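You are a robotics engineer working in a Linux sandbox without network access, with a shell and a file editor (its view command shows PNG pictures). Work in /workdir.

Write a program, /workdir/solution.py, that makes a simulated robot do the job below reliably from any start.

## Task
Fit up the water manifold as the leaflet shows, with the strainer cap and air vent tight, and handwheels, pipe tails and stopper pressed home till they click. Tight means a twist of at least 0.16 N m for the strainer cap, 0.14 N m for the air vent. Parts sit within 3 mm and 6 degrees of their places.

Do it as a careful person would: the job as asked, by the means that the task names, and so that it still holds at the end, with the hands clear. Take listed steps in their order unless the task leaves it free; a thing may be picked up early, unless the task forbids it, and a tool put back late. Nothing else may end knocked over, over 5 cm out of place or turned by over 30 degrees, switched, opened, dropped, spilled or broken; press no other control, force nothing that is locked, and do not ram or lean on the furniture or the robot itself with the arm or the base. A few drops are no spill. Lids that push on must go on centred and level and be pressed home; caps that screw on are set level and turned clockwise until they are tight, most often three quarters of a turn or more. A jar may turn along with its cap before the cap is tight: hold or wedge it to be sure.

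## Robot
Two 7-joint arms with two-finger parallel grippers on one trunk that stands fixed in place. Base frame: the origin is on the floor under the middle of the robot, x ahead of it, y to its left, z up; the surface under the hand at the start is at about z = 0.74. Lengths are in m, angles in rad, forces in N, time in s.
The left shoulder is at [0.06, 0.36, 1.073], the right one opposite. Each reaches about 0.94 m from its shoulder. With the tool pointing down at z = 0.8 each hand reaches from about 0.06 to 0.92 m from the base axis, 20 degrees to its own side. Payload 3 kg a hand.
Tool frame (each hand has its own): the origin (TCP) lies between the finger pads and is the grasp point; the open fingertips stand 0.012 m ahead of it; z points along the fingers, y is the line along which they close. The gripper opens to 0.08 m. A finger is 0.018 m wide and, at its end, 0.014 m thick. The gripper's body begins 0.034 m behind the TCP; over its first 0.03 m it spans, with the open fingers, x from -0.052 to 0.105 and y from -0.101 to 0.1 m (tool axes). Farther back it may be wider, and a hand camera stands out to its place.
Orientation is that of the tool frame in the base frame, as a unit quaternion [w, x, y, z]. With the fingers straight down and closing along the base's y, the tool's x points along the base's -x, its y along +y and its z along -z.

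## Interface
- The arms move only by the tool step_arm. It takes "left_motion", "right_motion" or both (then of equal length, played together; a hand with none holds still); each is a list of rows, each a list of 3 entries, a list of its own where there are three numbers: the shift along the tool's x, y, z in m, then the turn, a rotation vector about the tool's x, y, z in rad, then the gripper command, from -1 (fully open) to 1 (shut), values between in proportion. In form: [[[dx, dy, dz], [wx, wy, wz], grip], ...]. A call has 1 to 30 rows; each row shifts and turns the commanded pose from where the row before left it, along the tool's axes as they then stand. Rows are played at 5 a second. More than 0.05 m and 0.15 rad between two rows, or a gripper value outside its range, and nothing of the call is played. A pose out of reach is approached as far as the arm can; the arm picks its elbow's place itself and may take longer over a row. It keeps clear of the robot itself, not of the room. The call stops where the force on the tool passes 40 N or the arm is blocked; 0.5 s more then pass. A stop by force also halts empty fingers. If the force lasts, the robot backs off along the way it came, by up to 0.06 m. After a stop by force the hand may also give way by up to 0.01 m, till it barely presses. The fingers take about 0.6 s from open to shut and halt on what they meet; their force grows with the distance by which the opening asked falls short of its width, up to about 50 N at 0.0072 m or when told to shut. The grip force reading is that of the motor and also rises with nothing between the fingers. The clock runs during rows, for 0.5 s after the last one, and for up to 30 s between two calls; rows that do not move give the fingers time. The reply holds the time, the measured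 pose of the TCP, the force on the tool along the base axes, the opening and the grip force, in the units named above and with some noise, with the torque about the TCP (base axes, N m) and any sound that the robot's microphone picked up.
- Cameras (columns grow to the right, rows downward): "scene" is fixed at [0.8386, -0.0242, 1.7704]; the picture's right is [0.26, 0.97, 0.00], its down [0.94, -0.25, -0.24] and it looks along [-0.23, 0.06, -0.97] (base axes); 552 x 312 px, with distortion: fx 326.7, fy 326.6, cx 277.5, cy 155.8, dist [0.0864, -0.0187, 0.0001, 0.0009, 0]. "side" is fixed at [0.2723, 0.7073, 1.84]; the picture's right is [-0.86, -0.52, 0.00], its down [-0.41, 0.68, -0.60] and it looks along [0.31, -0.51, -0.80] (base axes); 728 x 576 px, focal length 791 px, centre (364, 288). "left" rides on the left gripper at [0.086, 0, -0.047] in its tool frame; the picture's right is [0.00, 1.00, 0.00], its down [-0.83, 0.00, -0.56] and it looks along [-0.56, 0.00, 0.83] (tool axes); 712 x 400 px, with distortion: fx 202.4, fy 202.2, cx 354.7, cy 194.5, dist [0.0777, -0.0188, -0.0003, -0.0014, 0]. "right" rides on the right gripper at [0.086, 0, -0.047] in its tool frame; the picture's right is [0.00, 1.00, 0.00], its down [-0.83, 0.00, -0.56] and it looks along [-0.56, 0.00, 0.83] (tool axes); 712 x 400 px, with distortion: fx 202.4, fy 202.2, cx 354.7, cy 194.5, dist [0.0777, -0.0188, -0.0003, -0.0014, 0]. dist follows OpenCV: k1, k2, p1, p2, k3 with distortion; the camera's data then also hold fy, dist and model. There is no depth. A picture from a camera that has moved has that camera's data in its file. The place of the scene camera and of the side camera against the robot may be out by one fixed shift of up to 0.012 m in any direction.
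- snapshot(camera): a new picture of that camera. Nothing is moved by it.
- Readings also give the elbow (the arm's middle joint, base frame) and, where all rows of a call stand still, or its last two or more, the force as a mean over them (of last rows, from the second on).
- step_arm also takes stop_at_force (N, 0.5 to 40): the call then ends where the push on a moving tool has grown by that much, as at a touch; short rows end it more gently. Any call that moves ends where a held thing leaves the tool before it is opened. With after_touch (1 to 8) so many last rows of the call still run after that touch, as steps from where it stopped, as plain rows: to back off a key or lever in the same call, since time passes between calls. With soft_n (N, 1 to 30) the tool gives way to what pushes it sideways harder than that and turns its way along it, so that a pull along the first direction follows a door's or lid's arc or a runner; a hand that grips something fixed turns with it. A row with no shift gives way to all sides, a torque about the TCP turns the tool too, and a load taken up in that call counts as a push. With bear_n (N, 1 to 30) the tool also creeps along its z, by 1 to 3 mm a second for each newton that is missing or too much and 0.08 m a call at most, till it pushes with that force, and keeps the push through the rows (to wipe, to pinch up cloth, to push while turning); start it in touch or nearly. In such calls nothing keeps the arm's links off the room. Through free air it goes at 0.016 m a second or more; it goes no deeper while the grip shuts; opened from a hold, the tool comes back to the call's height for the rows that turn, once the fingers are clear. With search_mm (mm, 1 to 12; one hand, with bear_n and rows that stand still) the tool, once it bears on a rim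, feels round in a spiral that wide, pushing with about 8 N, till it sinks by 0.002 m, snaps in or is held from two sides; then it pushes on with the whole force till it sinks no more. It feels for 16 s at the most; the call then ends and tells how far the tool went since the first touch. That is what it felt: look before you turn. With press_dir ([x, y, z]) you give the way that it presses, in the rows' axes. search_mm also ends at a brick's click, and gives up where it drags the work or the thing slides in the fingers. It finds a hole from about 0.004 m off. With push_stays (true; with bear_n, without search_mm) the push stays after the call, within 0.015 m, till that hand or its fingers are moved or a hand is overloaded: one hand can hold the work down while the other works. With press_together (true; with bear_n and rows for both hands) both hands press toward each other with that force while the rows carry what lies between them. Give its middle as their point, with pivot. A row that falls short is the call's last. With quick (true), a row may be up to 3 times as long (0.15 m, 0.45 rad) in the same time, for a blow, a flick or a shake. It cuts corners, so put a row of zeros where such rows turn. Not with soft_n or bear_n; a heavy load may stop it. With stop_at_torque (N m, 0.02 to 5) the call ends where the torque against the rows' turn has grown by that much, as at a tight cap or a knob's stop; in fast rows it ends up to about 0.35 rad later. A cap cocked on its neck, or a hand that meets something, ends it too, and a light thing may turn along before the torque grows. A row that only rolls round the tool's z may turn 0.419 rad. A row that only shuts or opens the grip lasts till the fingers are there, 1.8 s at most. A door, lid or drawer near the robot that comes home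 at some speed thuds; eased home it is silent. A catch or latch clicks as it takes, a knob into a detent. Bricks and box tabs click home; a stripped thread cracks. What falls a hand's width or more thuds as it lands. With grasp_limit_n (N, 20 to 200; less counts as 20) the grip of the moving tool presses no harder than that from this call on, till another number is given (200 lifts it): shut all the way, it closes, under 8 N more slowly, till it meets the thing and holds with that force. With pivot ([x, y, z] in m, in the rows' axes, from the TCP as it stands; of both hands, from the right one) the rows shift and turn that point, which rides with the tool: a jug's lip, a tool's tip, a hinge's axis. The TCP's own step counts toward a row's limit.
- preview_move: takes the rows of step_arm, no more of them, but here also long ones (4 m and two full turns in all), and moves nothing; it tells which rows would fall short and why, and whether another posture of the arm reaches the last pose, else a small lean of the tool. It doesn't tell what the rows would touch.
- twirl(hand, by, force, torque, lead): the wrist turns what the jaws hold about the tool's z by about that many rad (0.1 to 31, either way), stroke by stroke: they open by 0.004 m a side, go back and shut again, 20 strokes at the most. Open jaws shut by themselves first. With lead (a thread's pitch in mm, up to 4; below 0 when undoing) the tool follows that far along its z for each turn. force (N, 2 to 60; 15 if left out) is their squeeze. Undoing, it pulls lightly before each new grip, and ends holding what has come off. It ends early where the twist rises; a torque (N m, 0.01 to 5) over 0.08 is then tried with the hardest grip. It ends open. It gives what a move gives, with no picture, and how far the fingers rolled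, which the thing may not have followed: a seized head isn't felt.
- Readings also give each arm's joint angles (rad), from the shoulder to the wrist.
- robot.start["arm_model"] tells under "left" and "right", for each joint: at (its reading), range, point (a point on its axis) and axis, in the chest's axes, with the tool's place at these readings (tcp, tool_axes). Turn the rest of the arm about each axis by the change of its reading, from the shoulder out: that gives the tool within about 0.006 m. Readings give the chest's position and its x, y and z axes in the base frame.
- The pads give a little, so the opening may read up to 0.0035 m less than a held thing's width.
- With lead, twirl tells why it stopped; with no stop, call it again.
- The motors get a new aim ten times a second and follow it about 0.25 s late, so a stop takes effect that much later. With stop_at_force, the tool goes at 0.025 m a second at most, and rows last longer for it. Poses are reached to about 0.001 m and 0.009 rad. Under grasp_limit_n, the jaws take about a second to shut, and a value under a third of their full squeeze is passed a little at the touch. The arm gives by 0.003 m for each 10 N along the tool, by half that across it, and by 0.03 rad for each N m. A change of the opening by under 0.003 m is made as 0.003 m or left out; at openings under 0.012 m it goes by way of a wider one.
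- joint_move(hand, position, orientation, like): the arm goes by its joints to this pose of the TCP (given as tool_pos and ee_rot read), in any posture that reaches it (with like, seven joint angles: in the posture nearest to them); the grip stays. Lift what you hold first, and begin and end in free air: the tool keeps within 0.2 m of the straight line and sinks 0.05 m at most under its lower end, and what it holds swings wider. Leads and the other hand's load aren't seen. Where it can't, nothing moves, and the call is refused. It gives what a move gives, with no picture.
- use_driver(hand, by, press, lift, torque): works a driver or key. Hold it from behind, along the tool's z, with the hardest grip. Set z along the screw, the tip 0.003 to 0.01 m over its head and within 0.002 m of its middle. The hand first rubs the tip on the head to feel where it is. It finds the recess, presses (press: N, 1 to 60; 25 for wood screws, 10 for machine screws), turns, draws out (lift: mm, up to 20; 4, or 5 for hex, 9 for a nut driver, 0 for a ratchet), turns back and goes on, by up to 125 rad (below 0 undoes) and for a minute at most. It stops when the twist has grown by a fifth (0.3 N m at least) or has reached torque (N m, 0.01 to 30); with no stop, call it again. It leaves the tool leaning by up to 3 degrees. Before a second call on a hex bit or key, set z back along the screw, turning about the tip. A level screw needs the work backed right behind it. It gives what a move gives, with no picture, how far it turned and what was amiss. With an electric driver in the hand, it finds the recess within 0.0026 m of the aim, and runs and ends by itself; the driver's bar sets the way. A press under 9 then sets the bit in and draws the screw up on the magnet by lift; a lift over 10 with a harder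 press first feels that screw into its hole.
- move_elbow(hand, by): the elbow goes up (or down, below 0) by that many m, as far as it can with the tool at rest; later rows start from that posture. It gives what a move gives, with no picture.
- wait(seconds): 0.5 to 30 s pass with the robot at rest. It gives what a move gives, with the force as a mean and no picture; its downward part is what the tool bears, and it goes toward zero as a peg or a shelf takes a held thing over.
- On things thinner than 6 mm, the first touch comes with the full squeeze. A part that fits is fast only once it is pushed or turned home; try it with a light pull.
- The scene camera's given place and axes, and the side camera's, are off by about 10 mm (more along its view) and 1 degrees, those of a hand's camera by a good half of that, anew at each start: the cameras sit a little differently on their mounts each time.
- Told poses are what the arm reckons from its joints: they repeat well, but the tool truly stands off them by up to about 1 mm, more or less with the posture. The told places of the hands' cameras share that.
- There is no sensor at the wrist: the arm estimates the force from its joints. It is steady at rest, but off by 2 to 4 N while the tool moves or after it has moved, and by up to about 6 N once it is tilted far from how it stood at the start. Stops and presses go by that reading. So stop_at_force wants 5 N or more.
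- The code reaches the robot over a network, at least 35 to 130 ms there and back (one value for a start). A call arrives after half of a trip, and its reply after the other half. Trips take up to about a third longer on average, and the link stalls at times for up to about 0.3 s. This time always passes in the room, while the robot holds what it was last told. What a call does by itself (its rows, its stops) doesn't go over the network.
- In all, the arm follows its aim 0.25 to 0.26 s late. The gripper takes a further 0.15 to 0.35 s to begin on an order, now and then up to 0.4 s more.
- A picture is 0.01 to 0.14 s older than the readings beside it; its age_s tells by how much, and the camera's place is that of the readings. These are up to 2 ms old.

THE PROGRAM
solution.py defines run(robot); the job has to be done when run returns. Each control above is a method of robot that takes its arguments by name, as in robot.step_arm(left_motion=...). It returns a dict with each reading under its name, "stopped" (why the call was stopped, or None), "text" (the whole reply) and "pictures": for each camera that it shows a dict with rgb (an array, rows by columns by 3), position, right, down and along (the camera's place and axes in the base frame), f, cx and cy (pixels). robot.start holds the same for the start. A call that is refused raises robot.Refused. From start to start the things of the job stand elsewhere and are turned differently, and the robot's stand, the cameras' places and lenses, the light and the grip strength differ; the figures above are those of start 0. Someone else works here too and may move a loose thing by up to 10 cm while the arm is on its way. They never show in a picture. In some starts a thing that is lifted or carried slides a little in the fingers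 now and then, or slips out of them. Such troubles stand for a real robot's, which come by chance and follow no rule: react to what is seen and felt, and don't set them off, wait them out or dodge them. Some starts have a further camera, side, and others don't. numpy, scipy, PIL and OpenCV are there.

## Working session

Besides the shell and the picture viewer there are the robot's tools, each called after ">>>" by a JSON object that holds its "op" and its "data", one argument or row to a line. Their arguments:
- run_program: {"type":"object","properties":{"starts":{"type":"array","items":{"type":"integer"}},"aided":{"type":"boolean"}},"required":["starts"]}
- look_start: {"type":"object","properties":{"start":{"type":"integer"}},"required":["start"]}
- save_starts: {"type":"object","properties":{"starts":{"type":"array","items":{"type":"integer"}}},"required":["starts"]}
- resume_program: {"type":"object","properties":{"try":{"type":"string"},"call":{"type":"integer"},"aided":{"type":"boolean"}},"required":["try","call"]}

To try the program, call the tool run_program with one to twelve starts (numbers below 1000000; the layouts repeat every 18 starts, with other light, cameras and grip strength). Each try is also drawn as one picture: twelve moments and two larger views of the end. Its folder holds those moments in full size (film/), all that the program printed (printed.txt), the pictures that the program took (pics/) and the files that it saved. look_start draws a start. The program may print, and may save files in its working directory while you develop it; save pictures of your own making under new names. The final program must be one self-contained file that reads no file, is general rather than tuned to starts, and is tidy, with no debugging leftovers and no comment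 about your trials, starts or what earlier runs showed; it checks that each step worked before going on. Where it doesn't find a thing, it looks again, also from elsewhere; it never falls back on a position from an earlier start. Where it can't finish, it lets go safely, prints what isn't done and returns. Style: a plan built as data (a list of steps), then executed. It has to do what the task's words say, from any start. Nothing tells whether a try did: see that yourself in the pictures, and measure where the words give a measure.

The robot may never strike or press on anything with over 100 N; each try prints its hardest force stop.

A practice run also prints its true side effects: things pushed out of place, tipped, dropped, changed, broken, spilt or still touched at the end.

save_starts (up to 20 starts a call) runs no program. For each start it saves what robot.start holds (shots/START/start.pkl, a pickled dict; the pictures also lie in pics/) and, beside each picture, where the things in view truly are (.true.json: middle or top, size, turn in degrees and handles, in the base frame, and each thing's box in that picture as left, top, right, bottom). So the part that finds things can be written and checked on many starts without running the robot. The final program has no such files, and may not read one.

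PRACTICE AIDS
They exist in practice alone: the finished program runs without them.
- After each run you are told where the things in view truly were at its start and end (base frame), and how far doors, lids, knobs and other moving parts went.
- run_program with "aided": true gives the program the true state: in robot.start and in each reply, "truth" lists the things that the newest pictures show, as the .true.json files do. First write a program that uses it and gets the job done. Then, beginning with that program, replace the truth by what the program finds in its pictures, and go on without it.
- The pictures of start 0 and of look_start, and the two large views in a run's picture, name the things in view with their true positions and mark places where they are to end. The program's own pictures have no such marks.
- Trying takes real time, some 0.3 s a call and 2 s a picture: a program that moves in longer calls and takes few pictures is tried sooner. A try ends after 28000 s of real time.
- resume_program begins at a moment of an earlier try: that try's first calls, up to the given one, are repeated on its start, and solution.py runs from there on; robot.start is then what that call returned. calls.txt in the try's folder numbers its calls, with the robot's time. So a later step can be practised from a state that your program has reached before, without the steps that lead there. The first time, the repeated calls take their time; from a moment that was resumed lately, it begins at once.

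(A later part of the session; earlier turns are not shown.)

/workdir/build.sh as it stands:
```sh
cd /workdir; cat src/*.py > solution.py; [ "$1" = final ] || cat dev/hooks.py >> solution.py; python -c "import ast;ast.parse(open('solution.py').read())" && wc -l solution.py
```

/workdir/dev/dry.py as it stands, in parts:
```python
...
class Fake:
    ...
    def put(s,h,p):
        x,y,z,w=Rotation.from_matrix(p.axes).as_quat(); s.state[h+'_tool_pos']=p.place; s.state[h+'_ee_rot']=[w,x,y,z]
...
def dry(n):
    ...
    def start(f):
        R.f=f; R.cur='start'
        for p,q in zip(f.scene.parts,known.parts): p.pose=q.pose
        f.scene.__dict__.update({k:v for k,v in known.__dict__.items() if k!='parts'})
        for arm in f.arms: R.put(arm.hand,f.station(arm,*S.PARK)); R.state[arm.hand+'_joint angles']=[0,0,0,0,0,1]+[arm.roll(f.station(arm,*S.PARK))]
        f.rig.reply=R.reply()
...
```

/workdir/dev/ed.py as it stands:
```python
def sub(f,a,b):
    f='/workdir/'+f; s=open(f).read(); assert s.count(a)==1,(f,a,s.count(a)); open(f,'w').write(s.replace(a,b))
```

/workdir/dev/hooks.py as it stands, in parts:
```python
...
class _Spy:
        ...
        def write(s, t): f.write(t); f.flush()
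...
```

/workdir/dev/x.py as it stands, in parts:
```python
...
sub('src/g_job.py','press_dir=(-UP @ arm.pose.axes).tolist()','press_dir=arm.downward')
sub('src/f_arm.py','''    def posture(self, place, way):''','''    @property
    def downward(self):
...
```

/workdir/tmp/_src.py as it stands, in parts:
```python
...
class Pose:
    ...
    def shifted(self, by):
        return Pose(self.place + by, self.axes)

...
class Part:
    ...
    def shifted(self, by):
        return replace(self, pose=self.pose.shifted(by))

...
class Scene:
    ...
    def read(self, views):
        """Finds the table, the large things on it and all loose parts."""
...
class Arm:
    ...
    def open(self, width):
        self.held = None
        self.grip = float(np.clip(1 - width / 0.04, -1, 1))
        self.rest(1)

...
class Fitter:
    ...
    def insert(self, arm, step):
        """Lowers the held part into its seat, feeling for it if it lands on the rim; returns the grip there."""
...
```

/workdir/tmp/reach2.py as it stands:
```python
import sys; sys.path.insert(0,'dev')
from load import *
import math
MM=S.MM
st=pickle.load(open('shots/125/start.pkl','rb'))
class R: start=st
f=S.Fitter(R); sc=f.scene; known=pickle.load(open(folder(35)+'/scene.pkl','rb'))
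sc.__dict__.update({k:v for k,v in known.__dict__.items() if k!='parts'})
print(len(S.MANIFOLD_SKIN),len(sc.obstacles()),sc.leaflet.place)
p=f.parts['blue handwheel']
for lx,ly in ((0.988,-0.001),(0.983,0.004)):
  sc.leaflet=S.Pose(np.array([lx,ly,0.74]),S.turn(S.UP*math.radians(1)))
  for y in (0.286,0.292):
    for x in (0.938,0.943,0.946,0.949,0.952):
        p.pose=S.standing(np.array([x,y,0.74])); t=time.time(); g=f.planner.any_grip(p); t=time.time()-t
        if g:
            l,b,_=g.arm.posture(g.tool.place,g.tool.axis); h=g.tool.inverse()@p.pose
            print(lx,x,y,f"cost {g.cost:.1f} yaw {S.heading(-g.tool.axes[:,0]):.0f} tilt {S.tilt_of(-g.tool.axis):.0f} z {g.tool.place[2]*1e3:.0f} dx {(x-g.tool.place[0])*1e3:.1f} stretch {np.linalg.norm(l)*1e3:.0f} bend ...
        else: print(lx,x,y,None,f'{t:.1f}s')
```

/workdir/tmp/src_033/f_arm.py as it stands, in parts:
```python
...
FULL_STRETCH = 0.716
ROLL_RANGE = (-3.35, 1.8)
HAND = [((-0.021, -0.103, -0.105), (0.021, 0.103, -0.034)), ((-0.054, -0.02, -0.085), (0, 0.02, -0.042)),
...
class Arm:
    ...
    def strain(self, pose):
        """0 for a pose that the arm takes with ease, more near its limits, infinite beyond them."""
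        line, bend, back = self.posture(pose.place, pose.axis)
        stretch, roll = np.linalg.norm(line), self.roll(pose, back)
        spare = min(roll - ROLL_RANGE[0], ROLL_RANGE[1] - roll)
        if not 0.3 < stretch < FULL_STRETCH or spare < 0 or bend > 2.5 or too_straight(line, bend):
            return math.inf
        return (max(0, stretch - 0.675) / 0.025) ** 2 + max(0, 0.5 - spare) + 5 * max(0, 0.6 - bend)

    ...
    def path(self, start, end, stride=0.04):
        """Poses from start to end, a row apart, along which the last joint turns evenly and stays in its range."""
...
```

```bash
cd /workdir; grep -n "ROLL_RANGE" src/*.py | cut -c1-150; python - <<'E'
import sys; sys.path.insert(0,'dev')
from ed import sub
sub('src/f_arm.py','ROLL_RANGE = (-3.35, 1.8)','ROLL_RANGE = (-3.57, 2.0)')
sub('src/f_arm.py','+ max(0, 0.5 - spare) + 5 * max(0, 0.6 - bend)','+ max(0, 0.7 - spare) + 5 * max(0, 0.2 - spare) + 5 * max(0, 0.6 - bend)')
E
sed -i 's/for lx,ly in .*/for lx,ly in ((0.989,-0.001),(0.986,0.002)):/; s/for y in (0.286,0.292)/for y in (0.289,0.292)/; s/for x in (0.938,0.943,0.946,0.949,0.952)/for x in (0.939,0.942,0.944,0.946,0.948)/' tmp/reach2.py; python tmp/reach2.py
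```

```text
src/f_arm.py:7:ROLL_RANGE = (-3.35, 1.8)
src/f_arm.py:90:    def roll(self, pose, back=None, near=sum(ROLL_RANGE) / 2):
src/f_arm.py:99:        spare = min(roll - ROLL_RANGE[0], ROLL_RANGE[1] - roll)
4221 10623 [ 0.992 -0.     0.74 ]
0.989 0.939 0.289 cost 8.1 yaw 169 tilt 34 z 768 dx 1.6 stretch 716 bend 0.42 roll -3.36 gap 4.1 10.3s
0.989 0.942 0.289 cost 8.9 yaw 169 tilt 36 z 768 dx 3.5 stretch 715 bend 0.37 roll -3.39 gap 4.6 11.2s
0.989 0.944 0.289 cost 9.5 yaw 169 tilt 38 z 768 dx 3.6 stretch 715 bend 0.32 roll -3.41 gap 4.3 10.1s
0.989 0.946 0.289 cost 9.9 yaw 171 tilt 40 z 771 dx 3.8 stretch 714 bend 0.27 roll -3.35 gap 2.7 9.1s
0.989 0.948 0.289 cost 10.4 yaw 169 tilt 40 z 771 dx 3.8 stretch 716 bend 0.30 roll -3.43 gap 3.3 10.6s
0.989 0.939 0.292 cost 8.0 yaw 170 tilt 34 z 768 dx 1.6 stretch 715 bend 0.42 roll -3.36 gap 4.3 9.7s
0.989 0.942 0.292 cost 8.8 yaw 170 tilt 36 z 768 dx 1.7 stretch 716 bend 0.38 roll -3.38 gap 3.1 6.9s
0.989 0.944 0.292 cost 9.5 yaw 170 tilt 38 z 768 dx 3.6 stretch 714 bend 0.32 roll -3.41 gap 4.5 9.6s
0.989 0.946 0.292 cost 9.8 yaw 172 tilt 40 z 771 dx 3.8 stretch 713 bend 0.26 roll -3.35 gap 2.8 10.2s
0.989 0.948 0.292 cost 10.3 yaw 170 tilt 40 z 771 dx 3.8 stretch 716 bend 0.30 roll -3.44 gap 3.5 9.9s
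0.986 0.939 0.289 cost 8.7 yaw 167 tilt 34 z 768 dx 1.6 stretch 716 bend 0.43 roll -3.43 gap 3.5 10.4s
0.986 0.942 0.289 cost 9.6 yaw 167 tilt 36 z 768 dx 3.4 stretch 715 bend 0.38 roll -3.46 gap 4.1 10.8s
0.986 0.944 0.289 cost 10.3 yaw 167 tilt 38 z 768 dx 3.6 stretch 715 bend 0.34 roll -3.50 gap 3.8 9.9s
0.986 0.946 0.289 cost 10.7 yaw 169 tilt 40 z 771 dx 3.8 stretch 714 bend 0.28 roll -3.45 gap 2.4 10.5s
0.986 0.948 0.289 cost 12.2 yaw 169 tilt 40 z 771 dx 3.8 stretch 716 bend 0.30 roll -3.43 gap 1.1 10.7s
0.986 0.939 0.292 cost 8.6 yaw 168 tilt 34 z 768 dx 1.6 stretch 716 bend 0.43 roll -3.43 gap 3.8 11.1s
0.986 0.942 0.292 cost 9.5 yaw 168 tilt 36 z 768 dx 3.4 stretch 715 bend 0.38 roll -3.47 gap 4.4 11.0s
0.986 0.944 0.292 cost 10.2 yaw 168 tilt 38 z 768 dx 3.6 stretch 715 bend 0.33 roll -3.50 gap 4.1 10.3s
0.986 0.946 0.292 cost 10.6 yaw 170 tilt 40 z 771 dx 3.8 stretch 714 bend 0.28 roll -3.45 gap 2.5 10.3s
0.986 0.948 0.292 cost 11.8 yaw 170 tilt 40 z 771 dx 3.8 stretch 716 bend 0.30 roll -3.44 gap 1.3 9.0s
```

View /workdir/tmp/leaf140.png

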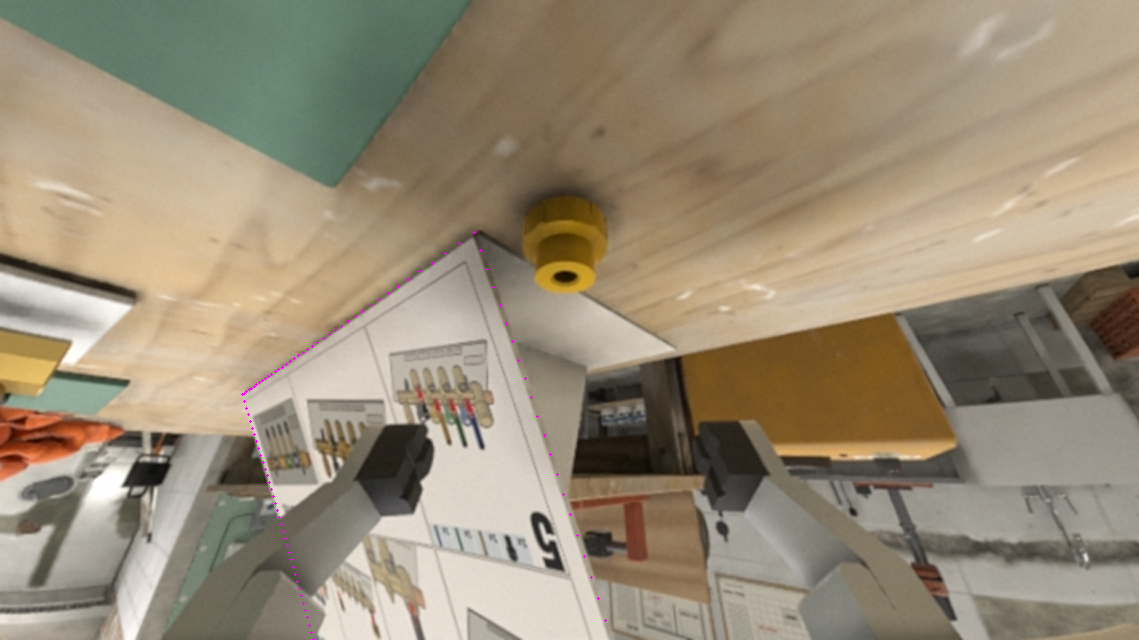

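```bash
cd /workdir/dev; python - <<'E'
s=open('dry.py').read()
a="        for arm in f.arms: R.put(arm.hand"
s=s.replace(a,"        f.scene.leaflet=f.scene.leaflet.shifted(np.array([-0.004,0,0]))\n"+a,1)
open('dry.py','w').write(s)
E
export OMP_NUM_THREADS=1 OPENBLAS_NUM_THREADS=1; (python dry.py 32 18 19 20 21 22 23 24 25 > ../tmp/d1.txt 2>&1 & sleep 2; python dry.py 35 34 26 27 28 29 30 31 33 > ../tmp/d2.txt 2>&1; wait); cat ../tmp/d1.txt ../tmp/d2.txt | grep -v "is fitted up" | cut -c1-260
```

```text
Still running in the background as job /tmp/bash_jobs.1000/bab0ac755ecf (pid 12313).
```

```bash
cat /tmp/bash_jobs.1000/bab0ac755ecf/stdout
```

```text
14 |s:L|sc:L|av:LpLhpR|bh:L20|gh:L|bh:L10|yh:L30(5)pLhpR|bpt:R2|gpt:R|s:R12hpR|ypt:R1 rows 1531 looks 35 150s moved 0 
0 |s:L20(5)|sc:LpR|av:L2hpL|bh:L20|gh:L10|yh:L10|bh:L|bpt:R10|gpt:R19|s:R9hpL10|ypt:R20 rows 1446 looks 30 89s moved 0 
1 |s:L|sc:L|av:LhpR|bh:LhpR|gh:L|yh:L10|bh:R10|bpt:R|gpt:R|s:RpR8hpR|ypt:R1 rows 1451 looks 33 124s moved 0 
2 |s:L|sc:L|av:L1hpR|bh:R|gh:L|yh:L|bh:L|bpt:R|gpt:R|s:R10pR8hpL|ypt:R1 rows 1244 looks 31 107s moved 0 
3 |s:L|sc:L|av:LhpR|bh:L10|gh:L10|yh:L20|bh:L10|bpt:R|gpt:R|ypt:R|s:RpRhpR rows 1344 looks 31 105s moved 0 
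4 |s:R|sc:R|av:R19(4)hpL|bh:R10|gh:L10|yh:L|bh:L|bpt:R6|gpt:R1|ypt:R|s:R10(5)pR2hpL rows 1295 looks 31 98s moved 0 
5 |s:R10|sc:R|av:L4hpL|bh:L20|gh:R|yh:R10|bh:L|bpt:R4|gpt:R1|s:R1hpL|ypt:R rows 1301 looks 28 83s moved 0 
6 |s:L|sc:L|av:L8hpR|bh:LhpR|gh:L|yh:L10|bh:L10|bpt:R|gpt:R1|s:R19(4)hpL|ypt:R1 rows 1371 looks 30 98s moved 0 
7 |s:L|sc:L|av:L8hpR|bh:R|gh:L|yh:L10|bh:L20|bpt:R|gpt:R|ypt:R1|s:R5(4)hpR rows 1262 looks 30 88s moved 20 {(('air vent', 'draw_near'), 'hand'): -2.4}
17 |s:L20|sc:LpR|av:L20hpL|gh:L|yh:L20|bh:L|bh:L36(9)pR|bpt:R|gpt:R|s:RpR8hpL|ypt:R rows 1539 looks 37 176s moved 33 {(('strainer cap', 'draw_near'), 'hand'): -6.2}
16 |s:L10|sc:LpR|av:L1hpL|bh:R|gh:L|yh:L20pLhpR|bh:L|bpt:R1|gpt:R11|s:RhpL|ypt:R20 rows 1662 looks 34 121s moved 0 
8 |s:L|sc:R|av:LpLhpR|bh:L|gh:L10|yh:L20|bh:R|bpt:R5|gpt:R|s:R20pR8hpR|ypt:R rows 1548 looks 34 97s moved 0 
9 |s:L|sc:L|av:L10pLhpR|bh:L|gh:L|yh:L10|bh:L10|bpt:R|gpt:L10|ypt:R|s:R10(5)pR1hpL rows 1389 looks 34 122s moved 0 
10 |s:L|sc:L|av:LpLhpR|bh:R|gh:L|yh:L10|bh:L20|bpt:R|gpt:R|s:RhpL|ypt:R rows 1376 looks 31 103s moved 0 
11 |s:L|sc:L|av:L40(7)pL1hpR|bh:R10|gh:L10|yh:L20|bh:L20|bpt:R1|gpt:R|s:R1hpR|ypt:R rows 1259 looks 31 81s moved 0 
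12 |s:LpR|sc:LpR|av:LhpR|bh:L20pLhpR|gh:L10|yh:L10|bh:L|bpt:R|gpt:R|s:R9hpL|ypt:R rows 1693 looks 36 112s moved 0 
13 |s:L|sc:L|av:L1hpR|bh:R10|gh:L|yh:L|bh:L10|bpt:R|gpt:R1|ypt:R1|s:R10pR8hpL rows 1219 looks 31 115s moved 0 
15 |s:L10|sc:LpR|av:L1hpL|bh:L|gh:L|yh:L|bh:L|bpt:R1|gpt:R1|s:R9hpL|ypt:R1 rows 1357 looks 30 103s moved 0 
```

```bash
cd /workdir; grep -n "def draw_near" -A33 src/g_job.py | cut -d- -f2- | cut -c1-170; grep -E "fit =|measure_manifold" runs/036_start125/log.txt | cut -c1-110 | head -24; grep -B1 -A8 "= strainer cap" runs/036_start125/log.txt | cut -c1-170
```

```text
641:    def draw_near(self, step):
        """Slides the manifold a little toward an arm if neither can reach a screwed seat from straight above."""
        seat = self.scene.manifold @ step.mouth
        toward = min(((arm.shoulder - seat) * [1, 1, 0] for arm in self.arms), key=np.linalg.norm)
        if np.linalg.norm(toward) < 0.792:
            return
        by = unit(toward) * min(np.linalg.norm(toward) - 0.782, 0.04 - np.linalg.norm(self.drawn))
        options = []
        for outlet in OUTLETS:
            handle = Part("outlet", OUTLET, "brass", standing(self.scene.manifold @ (outlet - UP * OUTLET.length)))
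            obstacles = self.scene.obstacles()
            obstacles = obstacles[np.linalg.norm((obstacles - handle.pose.place)[:, :2], axis=1) > OUTLET.radius + 1.5 * MM]
            options += [replace(grip, cost=grip.cost + 5 * np.linalg.norm(outlet - step.mouth))
                        for grip in self.planner.grips(handle, [OUTLET.length], (0, 10, 20), obstacles=obstacles)]
        grip = cheapest(options)
        if not grip:
            raise Trouble("the manifold is out of reach")
        arm, handle = grip.arm, self.scene.manifold.inverse() @ grip.tool
        self.alone(arm)
        arm.open(grip.opening)
        self.travel(arm, grip.tool.shifted(0.04 * UP))
        if not self.measure_manifold(arm, arm.look()):
            self.travel(arm, (self.scene.manifold @ handle).shifted(0.04 * UP))
        if arm.line(self.scene.manifold @ handle, stop_at_force=9) or not arm.shut(grip.width):
            raise Trouble("the fingers did not get hold of the manifold")
        before = arm.pose.place
        arm.shift(by, stride=0.005, stop_at_force=30)
        self.drawn += arm.pose.place - before
        self.scene.move_manifold(self.scene.manifold.shifted(arm.pose.place - before))
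        arm.open(grip.opening)
        arm.shift(HOVER * UP)
        self.measure_manifold(arm, arm.look())

    def see_in_seat(self, arm, step):
[36|62] fit ==================== strainer
[48|118]  measure_manifold -> w15  0.72 [694.46  18.52] yaw 172.48 off [0.65 0.82 0.65]
[55|131]   measure_manifold -> w16  0.75 [694.56  18.35] yaw 172.51 off [0.97 0.65 0.66]
[55|131] fit ==================== strainer cap
[58|144]  measure_manifold -> w17  0.78 [694.59  18.23] yaw 172.44 off [1.2  0.82 0.42]
[64|152]  measure_manifold -> w18  0.73 [671.63   6.87] yaw 175.65 off [1.51 0.27 0.6 ]
[89|213]  measure_manifold -> w22  0.75 [670.1    6.03] yaw 175.72 off [ 0.26 -0.31  0.21]
[100|322]   measure_manifold -> w23  0.67 [669.88   6.16] yaw 175.76 off [ 0.58 -0.24 -0.09]
[100|322] fit ==================== air vent
[153|438]  measure_manifold -> w31  0.74 [671.09   5.85] yaw 175.79 off [ 0.9  -0.28  0.44]
[162|538]   measure_manifold -> w32  0.69 [670.8    5.78] yaw 175.69 off [ 0.64 -0.57 -0.44]
[162|538] fit ==================== green handwheel
[174|570]  measure_manifold -> w34  0.81 [671.22   7.63] yaw 175.76 off [1.22 0.7  0.43]
[183|586]   measure_manifold -> w35  0.79 [671.32   7.59] yaw 175.74 off [1.26 0.56 0.37]
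[183|586] fit ==================== yellow handwheel
[194|615]  measure_manifold -> w37  0.60 [670.95   6.61] yaw 175.45 off [0.73 0.52 0.41]
[202|626]   measure_manifold -> w38  0.63 [670.95   6.57] yaw 175.39 off [0.83 0.68 0.24]
[202|626] fit ==================== black handwheel
[212|652]  measure_manifold -> w40  0.59 [670.98   6.75] yaw 175.66 off [0.64 0.6  0.3 ]
[221|668]   measure_manifold -> w41  0.60 [670.86   6.46] yaw 175.70 off [0.35 0.28 0.4 ]
[221|668] fit ==================== blue handwheel
[247|758]  measure_manifold -> w45  0.69 [670.95   5.87] yaw 175.63 off [ 0.82 -0.65  0.59]
[255|771]   measure_manifold -> w46  0.68 [670.97   5.79] yaw 175.71 off [ 0.9  -0.84  0.14]
[255|771] fit ==================== blue pipe tail
[55|131]  see_in_seat -> w16 rise -0.1 
[55|131] fit ==================== strainer cap
[58|144]  measure_manifold -> w17  0.78 [694.59  18.23] yaw 172.44 off [1.2  0.82 0.42]
[59|146]    . step_arm left {'stop_at_force': 9} [718.5  49.5 803.6] F [-1.4, -1.3, 1.5] o 0.0411 []
[61|150]    . step_arm left {'stop_at_force': 30} [688.8  41.  802.2] F [6.2, 7.1, 0.2] o 0.0248 []
[64|152]  measure_manifold -> w18  0.73 [671.63   6.87] yaw 175.65 off [1.51 0.27 0.6 ]
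[67|158]  confirm -> w19 True [821.47 345.96 747.75] z[0. 0. 1.] 
[67|158]  take left strainer cap [821.5 346.  770.8] yaw -50 tilt 0.0 cost 0.4 w 38/54
[70|165]     . step_arm left {'stop_at_force': 9} [820.2 345.2 770.5] F [-1.0, -0.9, 0.6] o 0.0536 []
[72|168]  put_down left for right
```

```bash
cd /workdir; rm -rf tmp/src_037; cp -r src tmp/src_037; bash build.sh; df -h /workdir | tail -1
```

```text
2040 solution.py
/dev/vda        252G   11G   71G  14% /
```

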